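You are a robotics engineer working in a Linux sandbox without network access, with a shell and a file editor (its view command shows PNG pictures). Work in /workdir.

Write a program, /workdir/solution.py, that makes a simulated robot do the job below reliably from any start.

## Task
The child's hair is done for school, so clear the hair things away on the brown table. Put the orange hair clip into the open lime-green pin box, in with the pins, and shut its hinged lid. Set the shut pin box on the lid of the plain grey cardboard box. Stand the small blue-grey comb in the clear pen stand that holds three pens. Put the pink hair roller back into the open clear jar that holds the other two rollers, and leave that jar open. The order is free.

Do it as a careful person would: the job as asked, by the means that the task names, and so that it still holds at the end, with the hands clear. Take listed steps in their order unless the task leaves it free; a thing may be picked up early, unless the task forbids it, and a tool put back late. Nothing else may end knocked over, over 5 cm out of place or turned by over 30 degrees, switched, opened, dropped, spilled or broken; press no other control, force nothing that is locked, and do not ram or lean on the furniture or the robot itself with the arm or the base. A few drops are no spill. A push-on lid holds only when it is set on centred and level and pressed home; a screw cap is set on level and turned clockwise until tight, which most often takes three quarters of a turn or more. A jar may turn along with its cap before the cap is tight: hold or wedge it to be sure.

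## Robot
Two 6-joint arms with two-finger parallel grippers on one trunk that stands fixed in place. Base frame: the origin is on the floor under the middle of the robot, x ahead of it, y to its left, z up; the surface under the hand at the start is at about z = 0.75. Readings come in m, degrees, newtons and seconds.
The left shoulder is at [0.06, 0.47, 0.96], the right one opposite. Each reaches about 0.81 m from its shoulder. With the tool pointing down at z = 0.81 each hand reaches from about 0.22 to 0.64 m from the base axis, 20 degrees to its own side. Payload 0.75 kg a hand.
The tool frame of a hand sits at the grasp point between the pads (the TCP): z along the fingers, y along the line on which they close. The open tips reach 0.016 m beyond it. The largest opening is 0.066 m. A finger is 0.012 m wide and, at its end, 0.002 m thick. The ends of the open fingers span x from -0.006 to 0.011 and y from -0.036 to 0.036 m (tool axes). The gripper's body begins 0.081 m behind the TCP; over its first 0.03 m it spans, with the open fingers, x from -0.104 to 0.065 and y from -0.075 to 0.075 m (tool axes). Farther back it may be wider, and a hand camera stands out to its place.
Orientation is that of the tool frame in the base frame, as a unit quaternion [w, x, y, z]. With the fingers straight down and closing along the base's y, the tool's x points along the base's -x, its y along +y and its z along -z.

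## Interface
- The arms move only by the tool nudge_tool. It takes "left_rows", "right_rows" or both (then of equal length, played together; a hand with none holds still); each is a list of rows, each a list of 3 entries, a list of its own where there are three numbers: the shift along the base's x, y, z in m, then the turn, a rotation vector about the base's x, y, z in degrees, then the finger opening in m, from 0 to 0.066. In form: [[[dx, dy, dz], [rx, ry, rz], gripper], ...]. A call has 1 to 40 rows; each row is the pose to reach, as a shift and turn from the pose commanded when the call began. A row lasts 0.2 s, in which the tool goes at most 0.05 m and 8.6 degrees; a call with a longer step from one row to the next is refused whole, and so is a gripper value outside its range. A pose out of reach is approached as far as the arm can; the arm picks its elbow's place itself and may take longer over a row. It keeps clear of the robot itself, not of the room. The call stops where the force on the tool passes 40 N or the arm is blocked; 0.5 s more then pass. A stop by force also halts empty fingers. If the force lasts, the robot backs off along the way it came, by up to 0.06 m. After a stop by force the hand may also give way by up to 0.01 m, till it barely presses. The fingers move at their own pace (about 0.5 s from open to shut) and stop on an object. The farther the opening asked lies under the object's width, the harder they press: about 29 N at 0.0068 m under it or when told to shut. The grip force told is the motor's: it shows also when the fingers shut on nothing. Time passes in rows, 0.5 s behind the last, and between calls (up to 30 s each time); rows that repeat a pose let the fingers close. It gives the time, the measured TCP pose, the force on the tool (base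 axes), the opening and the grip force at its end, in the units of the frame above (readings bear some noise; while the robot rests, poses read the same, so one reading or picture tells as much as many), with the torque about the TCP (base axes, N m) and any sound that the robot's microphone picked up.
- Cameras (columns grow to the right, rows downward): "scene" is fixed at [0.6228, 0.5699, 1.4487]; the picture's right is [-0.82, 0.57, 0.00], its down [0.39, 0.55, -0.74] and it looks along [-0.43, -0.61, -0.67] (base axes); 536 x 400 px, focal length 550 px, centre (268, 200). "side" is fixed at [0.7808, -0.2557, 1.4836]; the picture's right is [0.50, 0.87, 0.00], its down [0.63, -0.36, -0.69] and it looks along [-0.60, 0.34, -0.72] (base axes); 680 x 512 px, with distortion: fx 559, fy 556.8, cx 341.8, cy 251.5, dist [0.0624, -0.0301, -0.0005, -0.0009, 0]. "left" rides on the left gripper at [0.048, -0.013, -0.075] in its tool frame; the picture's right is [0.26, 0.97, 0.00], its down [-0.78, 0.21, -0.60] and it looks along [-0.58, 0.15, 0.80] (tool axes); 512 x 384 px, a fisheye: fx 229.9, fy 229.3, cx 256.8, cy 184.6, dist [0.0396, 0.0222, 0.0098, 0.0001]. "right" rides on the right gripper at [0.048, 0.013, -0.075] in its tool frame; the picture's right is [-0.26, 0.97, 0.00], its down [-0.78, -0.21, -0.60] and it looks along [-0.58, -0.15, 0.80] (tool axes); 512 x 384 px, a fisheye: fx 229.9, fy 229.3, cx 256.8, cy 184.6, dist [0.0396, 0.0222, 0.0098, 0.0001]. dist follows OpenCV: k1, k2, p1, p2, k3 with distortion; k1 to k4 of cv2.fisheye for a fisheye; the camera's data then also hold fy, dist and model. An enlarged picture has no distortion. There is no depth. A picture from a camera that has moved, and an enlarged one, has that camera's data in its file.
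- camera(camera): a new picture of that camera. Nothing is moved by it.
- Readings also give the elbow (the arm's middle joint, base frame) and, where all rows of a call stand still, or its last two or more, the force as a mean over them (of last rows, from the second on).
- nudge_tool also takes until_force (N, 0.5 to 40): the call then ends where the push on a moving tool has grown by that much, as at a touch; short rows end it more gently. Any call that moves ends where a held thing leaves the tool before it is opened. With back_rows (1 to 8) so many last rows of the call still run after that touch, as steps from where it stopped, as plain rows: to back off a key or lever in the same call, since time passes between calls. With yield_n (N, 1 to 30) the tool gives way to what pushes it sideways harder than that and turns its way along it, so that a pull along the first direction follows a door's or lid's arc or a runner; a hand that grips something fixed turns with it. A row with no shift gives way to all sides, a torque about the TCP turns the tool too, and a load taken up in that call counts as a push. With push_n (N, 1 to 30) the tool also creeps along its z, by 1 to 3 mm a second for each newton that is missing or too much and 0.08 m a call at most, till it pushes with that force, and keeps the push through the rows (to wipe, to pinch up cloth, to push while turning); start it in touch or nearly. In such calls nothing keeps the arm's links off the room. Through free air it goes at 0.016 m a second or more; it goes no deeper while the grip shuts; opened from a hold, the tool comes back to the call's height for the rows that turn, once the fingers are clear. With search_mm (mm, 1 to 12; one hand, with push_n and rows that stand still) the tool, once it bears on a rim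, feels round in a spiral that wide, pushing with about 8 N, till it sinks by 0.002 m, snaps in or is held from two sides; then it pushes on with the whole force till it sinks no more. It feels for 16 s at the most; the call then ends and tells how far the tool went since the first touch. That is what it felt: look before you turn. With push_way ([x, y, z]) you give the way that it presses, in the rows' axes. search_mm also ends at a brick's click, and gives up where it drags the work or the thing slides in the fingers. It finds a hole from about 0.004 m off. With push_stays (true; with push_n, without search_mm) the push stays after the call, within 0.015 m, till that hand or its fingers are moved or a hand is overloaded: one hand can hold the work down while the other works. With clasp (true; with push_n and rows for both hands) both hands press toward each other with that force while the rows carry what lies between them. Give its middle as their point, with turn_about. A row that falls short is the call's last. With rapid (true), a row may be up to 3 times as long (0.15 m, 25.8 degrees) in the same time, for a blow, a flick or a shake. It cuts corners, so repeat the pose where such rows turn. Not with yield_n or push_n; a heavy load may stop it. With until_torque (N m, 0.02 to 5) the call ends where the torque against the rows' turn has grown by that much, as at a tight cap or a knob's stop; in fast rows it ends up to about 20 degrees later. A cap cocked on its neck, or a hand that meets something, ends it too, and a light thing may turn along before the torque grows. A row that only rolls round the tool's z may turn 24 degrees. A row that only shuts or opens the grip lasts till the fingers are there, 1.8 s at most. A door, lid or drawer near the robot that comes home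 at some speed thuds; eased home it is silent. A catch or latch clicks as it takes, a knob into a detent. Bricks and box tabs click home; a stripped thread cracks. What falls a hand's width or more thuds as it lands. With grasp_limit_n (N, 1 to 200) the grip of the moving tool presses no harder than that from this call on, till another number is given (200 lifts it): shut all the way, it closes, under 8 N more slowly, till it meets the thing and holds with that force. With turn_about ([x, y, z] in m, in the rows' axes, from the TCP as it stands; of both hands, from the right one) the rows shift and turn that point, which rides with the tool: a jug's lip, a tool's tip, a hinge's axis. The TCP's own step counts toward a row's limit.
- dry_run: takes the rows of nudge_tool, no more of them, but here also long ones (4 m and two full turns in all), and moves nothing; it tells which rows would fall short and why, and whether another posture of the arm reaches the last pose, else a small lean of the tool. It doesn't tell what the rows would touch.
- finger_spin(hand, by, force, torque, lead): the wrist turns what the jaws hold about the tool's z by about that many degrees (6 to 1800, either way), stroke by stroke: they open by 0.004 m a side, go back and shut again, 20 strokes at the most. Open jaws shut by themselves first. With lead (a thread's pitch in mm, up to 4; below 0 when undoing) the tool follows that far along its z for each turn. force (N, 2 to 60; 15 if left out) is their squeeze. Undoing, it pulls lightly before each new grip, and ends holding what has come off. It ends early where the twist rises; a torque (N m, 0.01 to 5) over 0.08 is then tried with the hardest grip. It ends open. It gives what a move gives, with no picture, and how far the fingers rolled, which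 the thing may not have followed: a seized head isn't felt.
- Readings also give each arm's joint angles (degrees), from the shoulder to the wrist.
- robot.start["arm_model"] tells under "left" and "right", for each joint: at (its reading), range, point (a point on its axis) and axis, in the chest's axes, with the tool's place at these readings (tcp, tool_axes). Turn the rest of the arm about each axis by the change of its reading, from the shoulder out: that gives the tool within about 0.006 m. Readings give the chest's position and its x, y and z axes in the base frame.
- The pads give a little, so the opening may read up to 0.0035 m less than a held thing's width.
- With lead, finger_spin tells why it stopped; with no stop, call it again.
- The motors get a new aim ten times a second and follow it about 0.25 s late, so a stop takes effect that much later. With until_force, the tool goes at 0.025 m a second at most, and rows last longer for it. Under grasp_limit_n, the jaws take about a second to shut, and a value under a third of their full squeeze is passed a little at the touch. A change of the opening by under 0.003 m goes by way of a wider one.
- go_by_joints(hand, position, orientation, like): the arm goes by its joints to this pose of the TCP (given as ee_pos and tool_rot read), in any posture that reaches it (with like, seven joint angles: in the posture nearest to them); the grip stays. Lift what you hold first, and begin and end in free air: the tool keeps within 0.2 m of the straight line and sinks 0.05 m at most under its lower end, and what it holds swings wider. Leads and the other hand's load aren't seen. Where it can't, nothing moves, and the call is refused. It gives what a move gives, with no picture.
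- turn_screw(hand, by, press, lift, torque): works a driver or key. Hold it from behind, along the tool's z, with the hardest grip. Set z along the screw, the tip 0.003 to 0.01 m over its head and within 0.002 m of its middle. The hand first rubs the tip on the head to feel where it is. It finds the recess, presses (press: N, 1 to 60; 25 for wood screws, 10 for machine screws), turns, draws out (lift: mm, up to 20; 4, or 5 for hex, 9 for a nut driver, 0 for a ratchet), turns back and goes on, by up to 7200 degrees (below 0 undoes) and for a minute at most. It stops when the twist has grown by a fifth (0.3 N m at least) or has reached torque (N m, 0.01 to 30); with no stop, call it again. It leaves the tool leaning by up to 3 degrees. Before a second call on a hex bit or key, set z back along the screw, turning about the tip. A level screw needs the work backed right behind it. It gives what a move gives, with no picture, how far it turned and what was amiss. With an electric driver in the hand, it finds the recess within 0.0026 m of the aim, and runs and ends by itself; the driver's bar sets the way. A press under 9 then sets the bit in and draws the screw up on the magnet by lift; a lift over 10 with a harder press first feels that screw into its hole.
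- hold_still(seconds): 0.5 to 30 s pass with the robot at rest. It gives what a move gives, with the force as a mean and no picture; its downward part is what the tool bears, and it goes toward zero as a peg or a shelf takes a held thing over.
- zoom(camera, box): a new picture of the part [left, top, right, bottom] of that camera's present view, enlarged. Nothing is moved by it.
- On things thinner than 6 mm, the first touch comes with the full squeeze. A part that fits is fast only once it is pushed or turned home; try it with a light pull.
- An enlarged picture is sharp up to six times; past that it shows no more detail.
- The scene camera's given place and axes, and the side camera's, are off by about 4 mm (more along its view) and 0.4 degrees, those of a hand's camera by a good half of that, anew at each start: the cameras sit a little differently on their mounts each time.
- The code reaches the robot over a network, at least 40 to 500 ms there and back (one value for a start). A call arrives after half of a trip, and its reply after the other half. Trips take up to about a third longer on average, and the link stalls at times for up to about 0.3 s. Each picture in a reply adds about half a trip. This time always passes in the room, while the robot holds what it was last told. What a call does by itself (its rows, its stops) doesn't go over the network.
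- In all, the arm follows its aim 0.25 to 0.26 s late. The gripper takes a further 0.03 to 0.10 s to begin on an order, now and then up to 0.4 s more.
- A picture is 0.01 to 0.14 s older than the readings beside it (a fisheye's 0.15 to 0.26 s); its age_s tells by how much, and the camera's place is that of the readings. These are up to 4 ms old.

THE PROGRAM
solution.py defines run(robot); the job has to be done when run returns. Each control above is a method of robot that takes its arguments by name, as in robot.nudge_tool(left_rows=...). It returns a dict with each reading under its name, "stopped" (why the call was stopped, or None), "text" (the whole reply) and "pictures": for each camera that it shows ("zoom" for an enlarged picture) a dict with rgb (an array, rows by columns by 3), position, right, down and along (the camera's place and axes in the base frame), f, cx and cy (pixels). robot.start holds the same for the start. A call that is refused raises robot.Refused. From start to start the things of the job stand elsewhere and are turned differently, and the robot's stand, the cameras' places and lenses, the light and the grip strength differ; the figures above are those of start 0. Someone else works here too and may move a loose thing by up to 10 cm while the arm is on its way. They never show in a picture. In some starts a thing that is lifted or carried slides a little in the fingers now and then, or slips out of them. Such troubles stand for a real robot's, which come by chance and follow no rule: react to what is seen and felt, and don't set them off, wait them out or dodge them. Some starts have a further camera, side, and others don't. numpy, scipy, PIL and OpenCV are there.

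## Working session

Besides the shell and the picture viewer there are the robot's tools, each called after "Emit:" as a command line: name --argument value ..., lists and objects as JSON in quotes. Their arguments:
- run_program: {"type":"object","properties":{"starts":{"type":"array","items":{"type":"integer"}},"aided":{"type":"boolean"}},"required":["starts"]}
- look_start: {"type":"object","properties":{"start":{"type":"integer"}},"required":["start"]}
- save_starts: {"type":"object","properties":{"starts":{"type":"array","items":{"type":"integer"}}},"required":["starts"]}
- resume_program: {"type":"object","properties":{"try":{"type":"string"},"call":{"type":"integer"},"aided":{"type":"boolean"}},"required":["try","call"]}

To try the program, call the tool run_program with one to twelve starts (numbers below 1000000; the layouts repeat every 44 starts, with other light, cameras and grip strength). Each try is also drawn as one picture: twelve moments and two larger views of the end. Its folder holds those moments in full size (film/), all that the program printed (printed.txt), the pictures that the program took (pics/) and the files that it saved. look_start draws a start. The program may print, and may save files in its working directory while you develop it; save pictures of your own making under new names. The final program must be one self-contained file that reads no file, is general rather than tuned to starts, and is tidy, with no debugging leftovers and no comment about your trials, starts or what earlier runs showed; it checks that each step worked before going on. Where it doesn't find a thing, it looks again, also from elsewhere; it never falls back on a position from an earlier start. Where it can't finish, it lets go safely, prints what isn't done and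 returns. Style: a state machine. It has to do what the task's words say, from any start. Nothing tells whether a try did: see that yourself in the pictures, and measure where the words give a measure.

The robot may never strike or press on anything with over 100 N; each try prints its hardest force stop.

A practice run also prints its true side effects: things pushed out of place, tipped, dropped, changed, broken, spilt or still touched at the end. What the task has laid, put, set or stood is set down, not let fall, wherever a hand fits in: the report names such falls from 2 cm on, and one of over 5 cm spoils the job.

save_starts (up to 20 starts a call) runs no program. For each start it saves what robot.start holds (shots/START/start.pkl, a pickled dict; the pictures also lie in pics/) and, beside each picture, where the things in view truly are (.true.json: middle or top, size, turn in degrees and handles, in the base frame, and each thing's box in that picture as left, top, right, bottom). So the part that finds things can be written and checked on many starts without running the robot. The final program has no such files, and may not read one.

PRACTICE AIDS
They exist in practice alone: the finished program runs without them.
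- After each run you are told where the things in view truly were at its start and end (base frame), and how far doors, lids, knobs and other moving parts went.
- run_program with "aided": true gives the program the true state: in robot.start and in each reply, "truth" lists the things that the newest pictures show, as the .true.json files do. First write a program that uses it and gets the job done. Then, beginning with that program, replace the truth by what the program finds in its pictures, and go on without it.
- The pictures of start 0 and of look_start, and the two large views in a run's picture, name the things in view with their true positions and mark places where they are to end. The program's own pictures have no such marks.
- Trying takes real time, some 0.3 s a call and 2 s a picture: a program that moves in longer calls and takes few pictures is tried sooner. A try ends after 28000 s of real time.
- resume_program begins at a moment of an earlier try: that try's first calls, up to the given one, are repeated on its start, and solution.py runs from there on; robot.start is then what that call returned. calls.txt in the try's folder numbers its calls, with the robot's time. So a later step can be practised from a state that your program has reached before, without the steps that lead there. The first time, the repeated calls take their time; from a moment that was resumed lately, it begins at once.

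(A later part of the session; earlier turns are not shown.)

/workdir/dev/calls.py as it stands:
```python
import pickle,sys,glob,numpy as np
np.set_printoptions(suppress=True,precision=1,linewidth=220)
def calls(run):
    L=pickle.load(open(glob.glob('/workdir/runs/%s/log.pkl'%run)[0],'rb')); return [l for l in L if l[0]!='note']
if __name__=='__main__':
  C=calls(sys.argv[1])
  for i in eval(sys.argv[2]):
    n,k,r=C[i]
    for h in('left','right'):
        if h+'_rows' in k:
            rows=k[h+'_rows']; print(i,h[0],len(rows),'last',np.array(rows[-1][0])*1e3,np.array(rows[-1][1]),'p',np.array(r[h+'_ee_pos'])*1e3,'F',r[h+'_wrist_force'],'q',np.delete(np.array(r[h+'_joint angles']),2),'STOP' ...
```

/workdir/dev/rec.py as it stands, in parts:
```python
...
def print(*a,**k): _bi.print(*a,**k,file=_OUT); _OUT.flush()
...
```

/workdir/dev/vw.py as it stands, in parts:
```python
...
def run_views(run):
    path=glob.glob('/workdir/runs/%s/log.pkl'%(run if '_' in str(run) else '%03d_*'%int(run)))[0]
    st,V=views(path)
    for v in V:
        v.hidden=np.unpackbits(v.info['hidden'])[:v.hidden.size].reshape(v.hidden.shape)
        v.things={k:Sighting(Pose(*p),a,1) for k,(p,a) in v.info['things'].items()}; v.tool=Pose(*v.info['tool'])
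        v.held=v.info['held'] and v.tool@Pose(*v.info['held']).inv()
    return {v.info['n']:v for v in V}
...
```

```bash
cd /workdir/dev; python3 calls.py 037_start5 'range(122,136)' | cut -c1-260; sed -n 1,200p ../src/60_plan.py
```

```text
123 l 4 last [ -3.7  -0.1 -18.4] [0.3 0.2 0.1] p [283.6  75.9 777.3] F [-0.3, 2.2, 5.7] q [ 63.7  32.3 101.6 -11.8  39.3  60.5] 
124 l 2 last [ 3.7 -5.9 -3. ] [-0.6 -0.5 -0.3] p [284.7  74.1 771.4] F [-5.1, 13.0, 5.1] q [ 63.8  33.3 101.2 -12.4  38.7  61.1] 
125 l 1 last [-0.9  6.4 -6.2] [ 0.7  0.7 -0. ] p [284.2  73.5 769.3] F [0.7, -3.3, 5.4] q [ 63.8  33.6 101.3 -12.2  38.1  60.9] 
126 l 1 last [ 2.4 -4.8  0.7] [-0.7 -0.3 -0. ] p [284.   74.1 767.4] F [-8.1, 15.9, 8.2] q [ 63.8  33.8 101.3 -12.2  38.   60.9] 
127 l 1 last [ 0.5  0.2 -2.4] [ 0.1 -0.2 -0.2] p [284.1  73.9 767.4] F [-10.5, 16.1, 11.1] q [ 63.8  33.8 101.3 -12.2  38.   60.8] 
128 l 3 last [0. 0. 0.] [0 0 0] p [284.3  73.7 767.3] F [-7.2, 6.7, 15.0] q [ 63.7  33.8 101.2 -12.   38.   60.7] 
129 l 3 last [0. 0. 0.] [0 0 0] p [285.6  74.3 767.6] F [2.8, -3.5, 1.0] q [ 63.6  33.8 101.2 -12.2  38.   60.6] STOP
130 l 3 last [0. 0. 0.] [0 0 0] p [285.2  74.2 767.6] F [-1.1, 2.2, -0.5] q [ 63.6  33.8 101.2 -12.   38.1  60.5] 
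132 l 6 last [ 1.7 -4.  42.1] [-1.4 -0.5  0. ] p [284.   74.4 794.3] F [-1.9, 2.0, -10.1] q [ 63.6  30.4 100.8 -10.5  42.1  58.9] 
134 l 36 last [126.8 100.9 132.8] [ 58.6 -27.3 -71. ] p [413.  166.2 949.8] F [0.0, -3.8, 5.4] q [ 59.6  16.5 105.1 -61.2  59.6  -1.7] 
135 l 18 last [33.3  2.6 -6.9] [ 59.9 -10.2 -45. ] p [448.5 169.  943.7] F [0.1, -3.6, 6.2] q [  56.    18.2  117.9 -101.7   51.8  -41.5] 


# ---------------------------------------------------------------- choosing grasps and places

# The hand behind its fingers: the rail, the camera, the housing opposite it and the wrist, as low and high corners.
HAND_BOXES = np.array([[[-0.031, -0.077, -0.119], [0.028, 0.077, -0.088]], [[0, -0.03, -0.125], [0.062, 0.03, -0.086]],
                       [[-0.118, -0.025, -0.16], [0, 0.025, -0.103]], [[-0.038, -0.035, -0.29], [0.032, 0.035, -0.119]]])
HAND_CORNERS = np.vstack([grid(*box.T) for box in HAND_BOXES])
# The robot's base plate and shoulders, with the margin that it keeps from them.
ROBOT_BODY = np.vstack([grid(np.arange(0.06, 0.18, 0.028), np.arange(-0.55, 0.56, 0.02), [0.79, 0.83, 0.868]),
                        grid([0.125], np.outer([1, -1], np.arange(0.41, 0.54, 0.02)).ravel(), np.arange(0.89, 1.05, 0.02))])
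RISE, STAND_OFF = 0.03 * UP, 0.055
SLANTS = np.vstack([np.zeros(3), 0.6 * turn(2, np.arange(8) * np.pi / 4)[:, :, 0]])

# Hand poses in a thing's frame, each with a cost, the opening to come with, and the thing's width between the pads.
Grasps = namedtuple("Grasps", "hands costs openings widths")
# Poses for a thing, each with a cost and the shift to where its way in begins, and how far the fingers may open there.
Places = namedtuple("Places", "poses costs rises play")
Plan = namedtuple("Plan", "cost arm place rise grasp opening width", defaults=[None] * 6)
NO_PLAN = Plan(np.inf)


def hand_gap(hands, opening, points):
    """How far each hand pose stays from the points and, but for its fingertips, from the table."""
    p, R = hands.p.reshape(-1, 3), hands.R.reshape(-1, 3, 3)
    half = np.broadcast_to(np.float32(opening) / 2, len(p))
    gaps = np.minimum((R[:, 2] @ HAND_CORNERS.T).min(1), 0.017 - half * np.abs(R[:, 2, 1])) + p[:, 2] - TABLE
    for part in (np.s_[i:i + 24] for i in range(0, len(p), 24)):
        middles = p[part] - 0.13 * R[part, :, 2]
        near = points[(np.abs(points - middles.mean(0)) < 0.18 + np.ptp(middles, axis=0)).all(1)]
        if len(near):
            axes = np.float32(R[part].transpose(2, 0, 1))
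            x, y, z = axes @ np.float32(near.T) - (axes * np.float32(p[part])).sum(-1, keepdims=True)
            y, back = np.abs(y), np.clip(-z, 0, 0.058)
            out = y - half[part, None]
            beside = 0.95 * (np.abs(x) - 0.0052 - 0.335 * back + 0.2 * np.maximum(out, 0))
            across = np.maximum(0.05 * back - out, 0.9 * (out - 0.0023 - 0.455 * back))
            gap = np.maximum(np.maximum(beside, across), np.maximum(z, -0.1 - z))
            for low, high in np.float32(HAND_BOXES):
                gap = np.minimum(gap, np.maximum(np.maximum(np.maximum(low[0] - x, x - high[0]), y - high[1]),
                                                 np.maximum(low[2] - z, z - high[2])))
            gaps[part] = np.minimum(gaps[part], gap.min(1))
    return gaps.reshape(hands.p.shape[:-1])


def gap_cost(gap):
    return np.where(gap > 0, 6 * np.clip(1 - gap / 0.009, 0, 1) ** 2 + 0.5 * np.clip(1 - gap / 0.025, 0, 1), np.inf)


def lowering_cost(hands, rises, openings, points):
    """The cost of how near the hands come to the points on their way in to these poses."""
    rises, openings = np.broadcast_to(rises, hands.p.shape), np.broadcast_to(openings, len(hands))
    keys = np.round(np.c_[hands.p * 2000, hands.R.reshape(-1, 9) * 50, rises * 200, openings * 200])
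    _, first, same = np.unique(keys, axis=0, return_index=True, return_inverse=True)
    hands, rises, openings, gaps = hands[first], rises[first], openings[first], np.ones(len(first))
    for share in np.linspace(0, 1, 2 + int(norm(rises).max() / 0.02)) ** 1.5:
        left = gaps > 0
        gaps[left] = np.minimum(gaps[left], hand_gap(hands[left].shifted(share * rises[left]), openings[left], points))
    return gap_cost(gaps)[same.ravel()]


def reach_cost(arm, hands, rises=RISE):
    """The cost of how near the arm comes to its limits, and of how poorly its camera sees the table."""
    low, high = arm.joints_for(hands), arm.joints_for(hands.shifted(rises))
    slack = np.where(np.abs(high - low).max(-1) < 1, np.minimum(arm.slack(low), arm.slack(high)), -1)
    view = np.arccos(np.clip(-hands.R[..., 2, :] @ arm.mount.R[:, 2], -1, 1))
    return np.where(slack > 0, 2 * np.clip(1 - slack / (14 * RAD), 0, 1) ** 2 + strain(low) + 0.3 * view ** 4, np.inf)


def pinches(spots, pitches, rolls=(0,)):
    """Hand poses and their costs; a spot is where the lowest fingertip corner's level is met, and a heading."""
    index, flip, pitch, roll = grid(range(len(spots)), [0, np.pi], np.array(pitches) * RAD, np.array(rolls) * RAD).T
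    spots = np.array(spots, float)[index.astype(int)]
    R = turn(2, spots[:, 3] + flip) @ turn(0, roll) @ turn(1, pitch) @ DOWNWARD
    lift = 0.0052 * np.abs(np.sin(pitch)) + 0.012 * np.abs(np.sin(roll))
    return Pose(spots[:, :3] + lift[:, None] * UP, R), 0.5 * pitch ** 2 + (roll / (11 * RAD)) ** 2


def grasps_of(name, seen):
    """The ways to take a thing as it stands or lies."""
    pose, pitches = seen.pose, range(-50, 51, 5)

    def spot(x, y, z, heading=0.0):
        return [*pose.apply(np.array([[x, y, z]]))[0], pose.yaw + heading]

    if name == "comb":
        ends = [spot(side * (COMB_LENGTH / 2 - 0.011), 0, 0) for side in (1, -1)]
        (hands, costs), opening, width = pinches(ends, pitches), 0.048, COMB_WIDTH
    elif name == "clip":
        # Across its middle, or else by its ends with the fingertips level.
        middle = [*spot(-0.001, 0, 0.005)[:2], pose.apply(SHAPES[name].body())[:, 2].min() + 0.001]
        hands, costs = pinches([middle + [pose.yaw], middle + [pose.yaw + np.pi / 2]], pitches, range(-12, 13, 4))
        by_ends = np.abs(hands.R[:, :, 1] @ pose.R[:, 0]) > 0.5
        costs += by_ends * np.where(np.abs(hands.R[:, 2, 1]) < RAD, 2, 1000)
        opening, width = np.where(by_ends, [[FULLY_OPEN], [0.05]], [[0.028], [0.012]])
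    elif name == "roller" and upright(pose):
        top = pose.apply(ROLLER[np.argsort(pose.apply(ROLLER)[:, 2])[20:]]).mean(0) - 0.01 * UP
        spots = [[*top, heading] for heading in np.arange(12) * np.pi / 12]
        (hands, costs), opening, width = pinches(spots, range(-42, 43, 6)), 0.044, 2 * ROLLER_RADIUS
    elif name == "roller":
        ends = [[*spot(0, 0, z)[:2], spot(0, 0, z)[2] - 0.006, np.arctan2(pose.R[1, 2], pose.R[0, 2])]
                for z in (0.01, ROLLER_HEIGHT - 0.01)]
        (hands, costs), opening, width = pinches(ends, pitches), 0.044, 2 * ROLLER_RADIUS
    elif seen.angle < 10 * RAD:
        beside_tab = [spot(side * x, 0.0007, z) for side in (1, -1) for x, z in ((0.01, 0.005), (0.015, 0.008), (0.02, 0.011))]
        (hands, costs), opening, width = pinches(beside_tab, pitches), FULLY_OPEN, 0.059
        costs += ((pose.inv() @ hands).p[:, 0] / 0.015) ** 4 / 3
    else:
        # The open box is taken by a wall, with the pads upright: a twist as they close would toss the pins.
        sides = [spot(side * 0.03, y, 0.011, np.pi / 2) for side in (1, -1) for y in (-0.014, -0.005)]
        front = [spot(x, -0.0267, 0.011) for x in (-0.015, 0, 0.015)]
        (hands, costs), opening, width = pinches(sides + front, range(-54, 55, 3)), 0.018, 0.0025
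    useful = costs < 100
    return Grasps((pose.inv() @ hands)[useful], *(each[useful] for each in np.broadcast_arrays(costs, opening, width)))


def picking_costs(arm, grasps, pose, points):
    hands = pose @ grasps.hands
    costs = grasps.costs + reach_cost(arm, hands)
    able = np.isfinite(costs)
    if able.any():
        costs[able] += lowering_cost(hands[able], RISE, grasps.openings[able], points)
    return costs


def placing_costs(arm, grasps, places, points, wanted=True):
    """The cost of each place, one a column, for each wanted grasp."""
    hands = places.poses[None] @ grasps.hands[:, None]
    costs = np.where(np.reshape(wanted, (-1, 1)), places.costs + reach_cost(arm, hands, places.rises), np.inf)
    g, p = np.nonzero(np.isfinite(costs))
    if len(g):
        costs[g, p] += lowering_cost(hands[g, p], places.rises[p], grasps.widths[g] + places.play, points)
    return costs


def room(poses, body, points, way=UP):
    """How far a thing stays from the points on its way in to each pose, all of them at one height."""
    above = points[points[:, 2] > poses[0].apply(body)[:, 2].min()]
    flat = np.eye(3) - np.outer(way, way)
    return cKDTree(above @ flat).query(poses.apply(body) @ flat)[0].min(-1)


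def varied(poses, costs, rises, play, turns=Pose()[None]):
    """Each of the poses in each of the thing's own equivalent turns."""
    a, b = grid(np.flatnonzero(np.isfinite(costs)), range(len(turns))).astype(int).T
    return Places(poses[a] @ turns[b], costs[a], np.broadcast_to(rises, poses.p.shape)[a], play)


def about(middle, *rotations):
    """Every combination of the rotations, as turns about the middle point."""
    R = np.array([np.linalg.multi_dot([np.eye(3), *combination]) for combination in itertools.product(*rotations)])
    return Pose(middle, R) @ Pose(-np.array(middle))


HALF_TURNS = [turn(axis, [0, np.pi]) for axis in range(3)]
ROLLER_TURNS = about([0, 0, ROLLER_HEIGHT / 2], turn(2, np.arange(24) * np.pi / 12), HALF_TURNS[0])


def places_in_jar(jar, points):
    """Beside the other rollers: in where there is most room, then a little towards the middle for the fingers."""
    spots = grid(*[np.arange(-0.02, 0.0201, 0.001)] * 2)
    spots = spots[norm(spots) < 0.02]
    gaps = room(jar @ standing(*spots.T, z=JAR_FLOOR), circle(ROLLER_RADIUS, 0), points)
    entry = spots[gaps.argmax()]
    inwards, fall = grid([0, 0.002], np.arange(0.002, 0.024, 0.003)).T
    poses = jar @ standing(*(entry - inwards[:, None] * unit(entry)).T, z=JAR_FLOOR + fall)
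    rises = (jar @ standing(*entry, z=JAR_HEIGHT + 0.02)).p - poses.p
    return varied(poses, (fall / 0.014) ** 2 + 7 * (fall > 0.018) + (inwards / 0.003) ** 2, rises, 0.004, ROLLER_TURNS)


def places_in_stand(stand, points):
    """Upright or leaning a little; room counts most at the rim, since lower down the pens and walls guide it."""
    points = points[norm(points - stand.p - 0.07 * UP) < 0.1]
    edge = np.linspace([COMB_LENGTH / 2, -COMB_WIDTH / 2, 0], [COMB_LENGTH / 2, COMB_WIDTH / 2, 0], 11)
    middle = COMB_THICKNESS / 2 * UP
    spots = grid(np.arange(-0.029, 0.0291, 0.001), np.arange(-0.018, 0.0181, 0.003))
    found = []
    for yaw, lean, height in grid(np.arange(24) * np.pi / 12, [0, 10 * RAD], [0.002, 0.011, 0.019]):
        tilted = Pose(R=turn(1, lean + np.pi / 2)) @ Pose(-edge[5] - middle)
        poses = stand @ standing(0, 0, yaw, STAND_FLOOR + height) @ standing(*spots.T, z=0) @ tilted
        way = -poses.R[0, :, 0]
        deep, high = (room(poses, edge + middle, points[points[:, 2] > TABLE + level], way) - COMB_THICKNESS / 2
                      for level in (0, 0.055))
        costs = gap_cost(np.minimum(high, deep + 0.005)) + 0.1 * gap_cost(deep) + (height / 0.019) ** 2
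        found.append((costs.min(), poses.p[costs.argmin()], poses.R[0], way * (STAND_HEIGHT + 0.015 - height)))
    costs, p, R, rises = map(np.array, zip(*found))
    costs[costs > costs.min() + 5] = np.inf
    return varied(Pose(p, R), costs, rises, 0.008, about(middle, HALF_TURNS[0], HALF_TURNS[2]))


def places_in_box(box, clip, points):
    lying = Pose([0, 0, 0.006], turn(2, -clip.yaw) @ clip.R) @ Pose([0, 0, -0.006])
    y, yaw, tip, roll = grid([-0.005, 0], np.arange(-45, 46, 15) * RAD, [-0.2, 0, 0.2], [-0.25, 0, 0.25]).T
    height = BOX_FLOOR + 0.008 + 0.02 * np.abs(tip) + 0.008 * np.abs(roll)
    poses = box @ standing(0, y, yaw, height) @ Pose(R=turn(1, tip) @ turn(0, roll)) @ lying
    costs = 0.5 * gap_cost(room(poses, SHAPES["clip"].body(), points) - 0.001) + (tip / 0.2) ** 2 + (roll / 0.35) ** 2
    return varied(poses, costs, RISE, 0.007, about([0, 0, 0], HALF_TURNS[2]))


def places_on_grey_box(grey_box):
```

```bash
cd /workdir/dev; grep -n "" ../runs/037_start12/out.txt | sed -n '14,125p' | cut -c1-200; cat tt.py
```

```text
14:  placing jar (390,84,71) tilt 24 az -121 cam up rel [ -6.1 -11.2  21. ] 0.0s
15:   !! DROP roller at 0.39 [290.  70. 900.]
16:   ~~ 41 heard thud
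17:  grip #42 0.5 z 153.1
18:Trouble: dropped on purpose
19:== recover roller call 42
20:  grip #43 0.5 z 153.7
21:== survey roller call 44
22:  follow pin box #63  [ 0.4 -0.1] 0.2° q0.42 lid 102.1
23:  follow grey box #63  [0.2 0.5] 0.1° q0.48 
24:  follow jar #63  [-0.   0.8] 0.0° q0.42 
25:  follow stand #63  [-0.2  0.2] -0.3° q0.39 
26:  follow comb #63  [-1.  -0.2] 0.3° q0.48 
27:  follow clip #63  [1.1 0.5] 0.4° q0.69 
28:  follow roller #63 LOST [0. 0.] 0.0° q0.49 
29:  rings 2 [-7.8 13.6 15.4 -0.6]
30:   pin box (429,-8) 86° q0.42 | grey box (536,36) 0° q0.48 | jar (397,96) 0° q0.42 | stand (417,226) -1° q0.39 | comb (248,196) 0° q0.48 | clip (372,-290) 29° q0.69 | roller (351,51) 159° q0.39
31:== choose roller call 63
32:  plan roller roller -> None left 11.0 (305,69,8) tilt 35 az -21 cam dn => (279,77,50) tilt 55 az -105 cam up
33:== pick roller call 63
34:  follow roller #66  [ 0.8 -0.3] -0.5° q0.44 
35:  follow roller #70  [-0.3  0.1] 0.1° q0.39 
36:  lowered #74 err [-0.1 -0.8  0.8] 0.7°
37:  grip #76 20.8 z 7.3
38:== deliver roller call 78
39:  hold #79  20.8 q 0.24 0.22 0.11 [ 4.1 -0.  -0.2] -3.4°
40:  placing None (281,56,55) tilt 55 az -90 cam up 2.5s
41:  hold #83 SLID 20.8 q -0.06 0.32 0.57 [2.3 0.2 3.2] 26.4°
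42:  placing None (301,39,57) tilt 28 az -86 cam up 2.5s
43:  hold #86  20.8 q 0.38 0.39 0.03 [ 0.4 -0.1 -1. ] -1.0°
44:  touch #94 True z 49.3 F 9.2
45:  lowered #94 err [ 0.3 -1.8 -7.7] 0.4°
46:== verify roller call 98
47:  follow roller #104 LOST [0. 0.] 0.0° q0.34 
48:Trouble: the roller is not where it was left
49:== recover roller call 104
50:== survey roller call 105
51:  follow pin box #124  [-0.4 -0.1] -0.1° q0.40 lid 101.7
52:  follow grey box #124  [ 0.4 -0.1] 0.0° q0.48 
53:  follow jar #124  [-0.2 -0.5] 0.0° q0.44 
54:  follow stand #124  [ 0.4 -0.1] 0.8° q0.35 
55:  follow comb #124  [1. 0.] -0.2° q0.47 
56:  follow clip #124  [-0.7  0.3] -0.3° q0.66 
57:  follow roller #124 LOST [0. 0.] 0.0° q0.34 
58:  rings 2 [15.4 -0.1 -7.4 14. ]
59:   pin box (428,-8) 85° q0.40 | grey box (537,36) 0° q0.48 | jar (397,96) 0° q0.44 | stand (417,226) -0° q0.35 | comb (249,196) -0° q0.47 | clip (371,-290) 29° q0.66 | roller (307,6) 97° q0.44
60:== choose roller call 124
61:  plan comb comb -> stand left 3.3 (286,196,1) tilt 10 az 180 cam dn => (404,217,107) tilt 70 az -0 cam up
62:== pick comb call 124
63:  follow comb #128  [-0.6  0.6] 0.3° q0.44 
64:  look 132 True 0.47
65:  follow comb #132  [-0.5  0.5] -0.3° q0.49 
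66:  touch #136 True z 1.7 F 13.9
67:  lowered #136 err [-0.5 -0.   0.8] 0.2°
68:  grip #138 28.3 z 2.0
69:  look 139 False 0.44
70:== deliver comb call 140
71:  look 141 True 0.49
72:  hold #141  28.3 q 0.49 0.49 0.43 [-0.9  0.1  2.4] -1.6°
73:  placing stand (403,219,108) tilt 70 az -0 cam up rel [-19.   -9.   69.8] 0.8s
74:   !! DROP comb at 0.83 [419. 246. 971.]
75:  grip #144 0.0 z 220.4
76:Trouble: dropped on purpose
77:== recover comb call 144
78:  grip #145 0.0 z 220.4
79:== survey comb call 146
80:  follow pin box #166  [0.3 0.5] 0.4° q0.42 lid 102.6
81:  follow grey box #166  [-0.1 -0.3] 0.1° q0.48 
82:  follow jar #166  [ 0.1 -0.4] 0.0° q0.42 
83:  follow stand #166  [-0.   0.1] -0.4° q0.39 
84:  follow comb #166 LOST [0. 0.] 0.0° q0.47 
85:  follow clip #166  [0.8 0.2] -0.1° q0.68 
86:  follow roller #166  [ 0.6 -2.8] 0.6° q0.39 
87:  rings 2 [-7.6 14.5 15.5  0.7]
88:   pin box (428,-8) 86° q0.42 | grey box (537,36) 0° q0.48 | jar (397,95) 0° q0.42 | stand (417,226) -0° q0.39 | clip (372,-290) 29° q0.68 | roller (307,3) 97° q0.39 | comb (511,205) 115° q0.49
89:== choose comb call 166
90:  plan roller roller -> None left 16.0 (306,13,6) tilt 15 az 97 cam up => (280,-65,50) tilt 75 az -90 cam dn
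91:== pick roller call 166
92:  follow roller #169  [0.1 2.7] -0.6° q0.54 
93:  follow roller #173  [0.4 0.3] 0.4° q0.45 
94:  lowered #176 err [ 0.4 -0.8  0.6] 0.3°
95:  grip #178 21.6 z 4.7
96:  look 179 True 0.51
97:== deliver roller call 180
98:  hold #181  21.6 q 0.37 0.38 0.39 [0.2 0.5 3.4] 1.3°
99:Trouble: there is no place to set the roller down
100:== recover roller call 181
101:  grip #182 21.6 z 37.3
102:== deliver roller call 182
103:  hold #183  21.6 q 0.34 0.36 0.37 [0.3 0.7 3.1] 1.3°
104:Trouble: there is no place to set the roller down
105:== recover roller call 183
106:  grip #184 21.6 z 38.6
107:== deliver roller call 184
108:  hold #185  21.6 q 0.36 0.39 0.39 [0.2 0.4 2.7] 1.5°
109:Trouble: there is no place to set the roller down
110:== recover roller call 185
111:  grip #186 21.6 z 39.6
112:== deliver roller call 186
113:  hold #187  21.6 q 0.36 0.39 0.40 [0.2 0.5 2.6] 1.2°
114:Trouble: there is no place to set the roller down
115:== recover roller call 187
116:  grip #188 21.6 z 40.7
117:== set_down roller call 188
118:  touch #204 True z 4.2 F 11.1
119:== survey roller call 208
120:  follow pin box #227  [ 0.9 -0. ] 0.1° q0.40 lid 102.2
121:  follow grey box #227  [0.4 0.7] 0.1° q0.47 
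122:  follow jar #227  [0.3 0.3] 0.0° q0.44 
123:  follow stand #227  [-0.3 -0.1] 0.6° q0.36 
124:  follow comb #227  [-0.2 -1.7] 0.3° q0.51 
125:  follow clip #227  [-0.8 -0.3] -0.5° q0.66 
# truth of named things over calls: tt.py RUN 'range' name...
from calls import *
C=calls(sys.argv[1])
for i in eval(sys.argv[2]):
    n,k,r=C[i]; h='left' if 'left_rows' in k else 'right' if 'right_rows' in k else None
    print(i,n[:3],*([np.array(r[h+'_ee_pos'])*1e3,'%.1f'%(r[h+'_opening']*1e3),np.array(r[h+'_wrist_force']).round()] if h else []),' '.join('%s%s t%d'%(t['name'].split()[-1],(np.array(t['centre'])*1e3).astype(int).tolist(),t.get('tilt',0)) for t in r.get('truth') or [] if t['name'] in sys.argv[3:]).replace(' ',''),list(r['pictures']) if i==eval(sys.argv[2])[0] else '')
```

```bash
cd /workdir/dev; python3 vw.py 037_start12 74:0.09:roller 81:0.09 83:0.09 86:0.09 237:0.09:roller 244:0.09 246:0.09 249:0.09 2>&1 | tail -3; python3 - <<'EOF'
from vw import *
V=run_views('037_start12'); print([(n,v.info['name'],v.held is not None) for n,v in sorted(V.items()) if 64<n<105 or 175<n<270])
EOF
```

```text
    a=a.split(':'); v=V[int(a[0])]; X=None
                      ~^^^^^^^^^^^
KeyError: 74
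[(66, 'roller', False), (70, 'roller', False), (77, 'roller', False), (79, 'roller', True), (83, 'roller', True), (86, 'roller', True), (101, 'roller', False), (104, 'roller', False), (179, 'roller', False), (181, 'roller', True), (183, 'roller', True), (185, 'roller', True), (187, 'roller', True), (212, 'roller', False), (214, 'roller', False), (216, 'roller', False), (218, 'roller', False), (221, 'roller', False), (223, 'roller', False), (225, 'roller', False), (227, 'roller', False), (230, 'roller', False), (234, 'roller', False), (240, 'roller', False), (242, 'roller', True), (246, 'roller', True), (249, 'roller', True), (264, 'roller', False), (267, 'roller', False)]
```

```bash
cd /workdir/dev; python3 vw.py 037_start12 77:0.13 79:0.13 83:0.13 86:0.13 240:0.13 242:0.13 246:0.13 249:0.13 2>&1 | tail -3; python3 - <<'EOF'
from calls import *
C=calls('037_start12')
for i in list(range(76,105))+list(range(240,262)):
    for t in C[i][2].get('truth') or []:
        if t['name']=='hair roller' and abs(t['centre'][2]-0.784)>0.0005: print(i,{k:v for k,v in t.items() if k not in('name','box')})
EOF
sed -n '200,330p' ../src/60_plan.py
```

```text
76 {'centre': [0.328, 0.064, 0.761], 'size': [0.022, 0.021, 0.06], 'yaw': -111.0, 'tilt': 90, 'foot_top_z': [0.746, 0.776]}
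77 {'centre': [0.328, 0.064, 0.761], 'size': [0.022, 0.021, 0.06], 'yaw': -111.0, 'tilt': 90, 'foot_top_z': [0.746, 0.776]}
78 {'centre': [0.328, 0.062, 0.794], 'size': [0.022, 0.021, 0.06], 'yaw': -111.0, 'tilt': 90, 'foot_top_z': [0.779, 0.81]}
79 {'centre': [0.328, 0.062, 0.795], 'size': [0.022, 0.021, 0.06], 'yaw': -111.0, 'tilt': 89, 'foot_top_z': [0.779, 0.81]}
80 {'centre': [0.257, 0.068, 0.865], 'size': [0.022, 0.021, 0.06], 'yaw': -59.0, 'tilt': 168, 'foot_top_z': [0.833, 0.896]}
81 {'centre': [0.285, 0.067, 0.821], 'size': [0.022, 0.021, 0.06], 'yaw': -43.0, 'tilt': 178, 'foot_top_z': [0.791, 0.851]}
82 {'centre': [0.284, 0.065, 0.813], 'size': [0.022, 0.021, 0.06], 'yaw': -43.0, 'tilt': 179, 'foot_top_z': [0.783, 0.844]}
83 {'centre': [0.284, 0.065, 0.813], 'size': [0.022, 0.021, 0.06], 'yaw': -43.0, 'tilt': 179, 'foot_top_z': [0.783, 0.844]}
84 {'centre': [0.301, 0.058, 0.829], 'size': [0.022, 0.021, 0.06], 'yaw': -38.0, 'tilt': 152, 'foot_top_z': [0.796, 0.863]}
85 {'centre': [0.304, 0.056, 0.82], 'size': [0.022, 0.021, 0.06], 'yaw': -37.0, 'tilt': 153, 'foot_top_z': [0.787, 0.854]}
86 {'centre': [0.304, 0.056, 0.82], 'size': [0.022, 0.021, 0.06], 'yaw': -37.0, 'tilt': 153, 'foot_top_z': [0.786, 0.854]}
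87 {'centre': [0.304, 0.056, 0.801], 'size': [0.022, 0.021, 0.06], 'yaw': -37.0, 'tilt': 153, 'foot_top_z': [0.767, 0.834]}
88 {'centre': [0.304, 0.057, 0.793], 'size': [0.022, 0.021, 0.06], 'yaw': -37.0, 'tilt': 153, 'foot_top_z': [0.76, 0.827]}
89 {'centre': [0.304, 0.056, 0.79], 'size': [0.022, 0.021, 0.06], 'yaw': -37.0, 'tilt': 153, 'foot_top_z': [0.757, 0.824]}
90 {'centre': [0.303, 0.056, 0.788], 'size': [0.022, 0.021, 0.06], 'yaw': -37.0, 'tilt': 153, 'foot_top_z': [0.755, 0.822]}
91 {'centre': [0.303, 0.055, 0.786], 'size': [0.022, 0.021, 0.06], 'yaw': -38.0, 'tilt': 153, 'foot_top_z': [0.752, 0.82]}
93 {'centre': [0.303, 0.055, 0.782], 'size': [0.022, 0.021, 0.06], 'yaw': -37.0, 'tilt': 153, 'foot_top_z': [0.748, 0.815]}
94 {'centre': [0.303, 0.054, 0.782], 'size': [0.022, 0.021, 0.06], 'yaw': -37.0, 'tilt': 153, 'foot_top_z': [0.748, 0.815]}
95 {'centre': [0.303, 0.054, 0.782], 'size': [0.022, 0.021, 0.06], 'yaw': -37.0, 'tilt': 153, 'foot_top_z': [0.748, 0.815]}
96 {'centre': [0.308, 0.039, 0.761], 'size': [0.022, 0.021, 0.06], 'yaw': 7.0, 'tilt': 90, 'foot_top_z': [0.746, 0.776]}
97 {'centre': [0.308, 0.039, 0.761], 'size': [0.022, 0.021, 0.06], 'yaw': 7.0, 'tilt': 90, 'foot_top_z': [0.746, 0.776]}
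98 {'centre': [0.308, 0.039, 0.761], 'size': [0.022, 0.021, 0.06], 'yaw': 7.0, 'tilt': 90, 'foot_top_z': [0.746, 0.776]}
99 {'centre': [0.308, 0.039, 0.761], 'size': [0.022, 0.021, 0.06], 'yaw': 7.0, 'tilt': 90, 'foot_top_z': [0.746, 0.776]}
100 {'centre': [0.308, 0.039, 0.761], 'size': [0.022, 0.021, 0.06], 'yaw': 7.0, 'tilt': 90, 'foot_top_z': [0.746, 0.776]}
101 {'centre': [0.308, 0.039, 0.761], 'size': [0.022, 0.021, 0.06], 'yaw': 7.0, 'tilt': 90, 'foot_top_z': [0.746, 0.776]}
102 {'centre': [0.308, 0.039, 0.761], 'size': [0.022, 0.021, 0.06], 'yaw': 7.0, 'tilt': 90, 'foot_top_z': [0.746, 0.776]}
103 {'centre': [0.308, 0.039, 0.761], 'size': [0.022, 0.021, 0.06], 'yaw': 7.0, 'tilt': 90, 'foot_top_z': [0.746, 0.776]}
104 {'centre': [0.308, 0.039, 0.761], 'size': [0.022, 0.021, 0.06], 'yaw': 7.0, 'tilt': 90, 'foot_top_z': [0.746, 0.776]}
240 {'centre': [0.307, 0.037, 0.762], 'size': [0.022, 0.021, 0.06], 'yaw': 7.0, 'tilt': 90, 'foot_top_z': [0.747, 0.777]}
241 {'centre': [0.307, 0.039, 0.795], 'size': [0.022, 0.021, 0.06], 'yaw': 8.0, 'tilt': 90, 'foot_top_z': [0.78, 0.81]}
242 {'centre': [0.307, 0.039, 0.795], 'size': [0.022, 0.021, 0.06], 'yaw': 8.0, 'tilt': 90, 'foot_top_z': [0.78, 0.81]}
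243 {'centre': [0.322, -0.207, 0.806], 'size': [0.022, 0.021, 0.06], 'yaw': 169.0, 'tilt': 140, 'foot_top_z': [0.774, 0.838]}
244 {'centre': [0.267, -0.277, 0.824], 'size': [0.022, 0.021, 0.06], 'yaw': 133.0, 'tilt': 179, 'foot_top_z': [0.794, 0.854]}
245 {'centre': [0.259, -0.277, 0.805], 'size': [0.022, 0.021, 0.06], 'yaw': 133.0, 'tilt': 179, 'foot_top_z': [0.775, 0.836]}
246 {'centre': [0.259, -0.277, 0.805], 'size': [0.022, 0.021, 0.06], 'yaw': 133.0, 'tilt': 179, 'foot_top_z': [0.775, 0.835]}
247 {'centre': [0.269, -0.288, 0.835], 'size': [0.022, 0.021, 0.06], 'yaw': 143.0, 'tilt': 148, 'foot_top_z': [0.801, 0.868]}
248 {'centre': [0.267, -0.289, 0.815], 'size': [0.022, 0.021, 0.06], 'yaw': 144.0, 'tilt': 147, 'foot_top_z': [0.781, 0.848]}
249 {'centre': [0.267, -0.289, 0.814], 'size': [0.022, 0.021, 0.06], 'yaw': 144.0, 'tilt': 147, 'foot_top_z': [0.781, 0.848]}
250 {'centre': [0.269, -0.286, 0.801], 'size': [0.022, 0.021, 0.06], 'yaw': 143.0, 'tilt': 147, 'foot_top_z': [0.768, 0.835]}
251 {'centre': [0.268, -0.287, 0.792], 'size': [0.022, 0.021, 0.06], 'yaw': 143.0, 'tilt': 147, 'foot_top_z': [0.759, 0.825]}
252 {'centre': [0.269, -0.288, 0.79], 'size': [0.022, 0.021, 0.06], 'yaw': 143.0, 'tilt': 147, 'foot_top_z': [0.757, 0.824]}
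253 {'centre': [0.27, -0.288, 0.788], 'size': [0.022, 0.021, 0.06], 'yaw': 143.0, 'tilt': 147, 'foot_top_z': [0.755, 0.822]}
254 {'centre': [0.27, -0.288, 0.787], 'size': [0.022, 0.021, 0.06], 'yaw': 143.0, 'tilt': 147, 'foot_top_z': [0.753, 0.82]}
256 {'centre': [0.269, -0.288, 0.782], 'size': [0.022, 0.021, 0.06], 'yaw': 143.0, 'tilt': 147, 'foot_top_z': [0.748, 0.815]}
257 {'centre': [0.269, -0.287, 0.781], 'size': [0.022, 0.021, 0.06], 'yaw': 143.0, 'tilt': 147, 'foot_top_z': [0.748, 0.814]}
258 {'centre': [0.269, -0.287, 0.781], 'size': [0.022, 0.021, 0.06], 'yaw': 143.0, 'tilt': 147, 'foot_top_z': [0.748, 0.814]}
259 {'centre': [0.263, -0.269, 0.761], 'size': [0.022, 0.021, 0.06], 'yaw': -162.0, 'tilt': 90, 'foot_top_z': [0.746, 0.776]}
260 {'centre': [0.263, -0.269, 0.761], 'size': [0.022, 0.021, 0.06], 'yaw': -162.0, 'tilt': 90, 'foot_top_z': [0.746, 0.776]}
261 {'centre': [0.263, -0.269, 0.761], 'size': [0.022, 0.021, 0.06], 'yaw': -162.0, 'tilt': 90, 'foot_top_z': [0.746, 0.776]}
def places_on_grey_box(grey_box):
    yaw = np.arange(24) * np.pi / 12
    return varied(grey_box @ standing(0, 0, yaw, GREY_BOX_HEIGHT), 0.4 * np.sin(2 * yaw) ** 2, RISE, 0.007)


def sway_cost(arm, start, end, grasp):
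    """The cost of how far a load that could spill tips half way between these joint positions."""
    tilt = np.arccos(np.clip((arm.true_pose((start + end) / 2).R[..., 2, :] * grasp.R[..., 2, :]).sum(-1), -1, 1))
    return np.where(tilt < 35 * RAD, (tilt / (12 * RAD)) ** 2, np.inf)


def best_plan(arms, grasps, pose, places, pick_points, place_points, spills):
    """The cheapest way for one arm to take the thing from its pose to one of the places."""
    plans = []
    for arm in arms:
        picking = picking_costs(arm, grasps, pose, pick_points)
        costs = picking[:, None] + placing_costs(arm, grasps, places, place_points, picking < picking.min() + 5)
        g, p = np.nonzero(np.isfinite(costs))
        if len(g):
            start, end = (arm.joints_for(at @ grasps.hands[g]) for at in (pose, places.poses[p]))
            costs = costs[g, p] + 0.15 * np.abs(end - start).max(-1) ** 2
            if spills:
                costs += sway_cost(arm, start, end, grasps.hands[g])
            g, p = g[costs.argmin()], p[costs.argmin()]
            plans.append(Plan(costs.min(), arm, places.poses[p], places.rises[p],
                              grasps.hands[g], grasps.openings[g], grasps.widths[g]))
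    return min(plans, key=lambda plan: plan.cost, default=NO_PLAN)


def cost_by_pose(arms, hands, costs, poses):
    """For a thing at each of the poses, the least cost over the arms and over the hand poses in its frame."""
    least = np.full(len(poses), np.inf)
    for arm, cost in zip(arms, costs):
        for index in np.argsort(cost)[:30]:
            if np.isfinite(cost[index]):
                least = np.minimum(least, cost[index] + reach_cost(arm, poses @ hands[index]))
    return least


def lid_sweep(angle):
    """A fingertip's way, in the pin box's frame, from behind the open lid round the hinge to the shut lid's top."""
    angles = (angle + 24 * RAD) * (1 - np.linspace(0, 1, 91) ** 1.3)
    return HINGE + turn(0, -angles) @ [0, -0.047, SHUT_HEIGHT - BOX_HEIGHT]


def plan_shutting(arms, box, points):
    """The cheapest arm and hand orientation to swing the lid shut with; the plan's place is where it sets out."""
    sweep = box.pose.apply(lid_sweep(box.angle))
    hands, costs = pinches([[0, 0, 0, box.pose.yaw + k * np.pi / 6] for k in range(6)], range(-45, 46, 15), (-12, 0, 12))
    start = Pose(sweep[0], hands.R)
    costs = 0.5 * costs + lowering_cost(start, RISE, 0, np.vstack([points, box.pose.apply(SHAPES["pin box"].body(box.angle))]))
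    costs += sum(gap_cost(hand_gap(Pose(tip, hands.R), 0, points)) for tip in sweep[[40, 65, 90]])
    costs += 3 * np.clip(hands.R[:, :, 2] @ box.pose.R[:, 1], 0, 1) ** 2
    plans = []
    for arm in arms:
        path = arm.joints_for(Pose(sweep[:, None], hands.R))
        total = costs + np.max([reach_cost(arm, Pose(tip, hands.R)) for tip in sweep[::18]], 0)
        total[np.ptp(path, axis=0).max(-1) > 1.2] = np.inf
        plans.append(Plan(total.min(), arm, start[total.argmin()], RISE))
    return min(plans, key=lambda plan: plan.cost)


def vantage(arm, target, distance, heading, points):
    """A hand pose that looks down at the target, as steeply as the arm can, with its cost."""
    tilt, further = grid(np.arange(0, 51, 10) * RAD, [0, 0.03, 0.06]).T
    R = turn(2, np.arctan2(*(target - arm.shoulder)[1::-1])) @ turn(1, -tilt) @ turn(2, heading) @ DOWNWARD
    hands = Pose(target + 0.015 * R[..., 0] - (distance + further)[:, None] * R[..., 2], R)
    joints = arm.joints_for(hands)
    able = (arm.slack(joints) > 2 * RAD) & (hand_gap(hands, FULLY_OPEN, points) > 0.025)
    costs = np.where(able, tilt ** 2 + 5 * further + strain(joints), np.inf)
    return costs.min(), hands[costs.argmin()]


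def clearance(hands, opening, load, points):
    """How far each hand pose keeps the hand and its load from the points and from the table."""
    carried = hands.apply(load)
    near = points[((points > carried.min((0, 1)) - 0.04) & (points < carried.max((0, 1)) + 0.04)).all(1)]
    gaps = cKDTree(np.vstack([near, [0, 0, 0]])).query(carried)[0]
    return np.minimum(np.minimum(gaps, carried[..., 2] - TABLE).min(-1), hand_gap(hands, opening, points))


def route(arm, goal, load, points, pace):
    """Joint positions up, across and down to the goal, no higher than it takes to keep the hand and its load clear."""
    def gaps(path):
        return clearance(arm.true_pose(path), arm.opening, load, points)

    def ease(q, slant):
        return np.minimum(gaps(arm.raised(q, 0.06, slant)), 0.014).mean() - 0.001 * norm(slant)

    ends, best = (arm.q, arm.joints_for(goal)), (0.004, None)
    slants = [SLANTS[0] if ease(q, SLANTS[0]) > 0.013 else max(SLANTS, key=lambda slant: ease(q, slant)) for q in ends]
    for level in TABLE + np.arange(0, 0.31, 0.025):
        up, down = (unstretched(arm.raised(q, max(level - pose.p[2], 0), slant))
                    for q, pose, slant in zip(ends, (arm.pose, goal), slants))
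        count = 2 * int(np.abs((down[-1] - up[-1]) * [1, 1, 1, 0.7, 0.7, 0.6]).max() / pace) + 3
        across = np.linspace(up[-1], down[-1], count)
        gap = gaps(across).min()
        if gap > best[0] and all(leg.min() > min(0.003, leg[0] - 0.001) for leg in (gaps(up), gaps(down))):
            best = gap, np.vstack([up[1:], across[::2], down[::-1]])
            if gap > 0.022:
                break
    if best[1] is None or arm.slack(ends[1]) < -2 * RAD:
        raise Trouble(f"the {arm.name} arm finds no clear way")
    return best[1]
```

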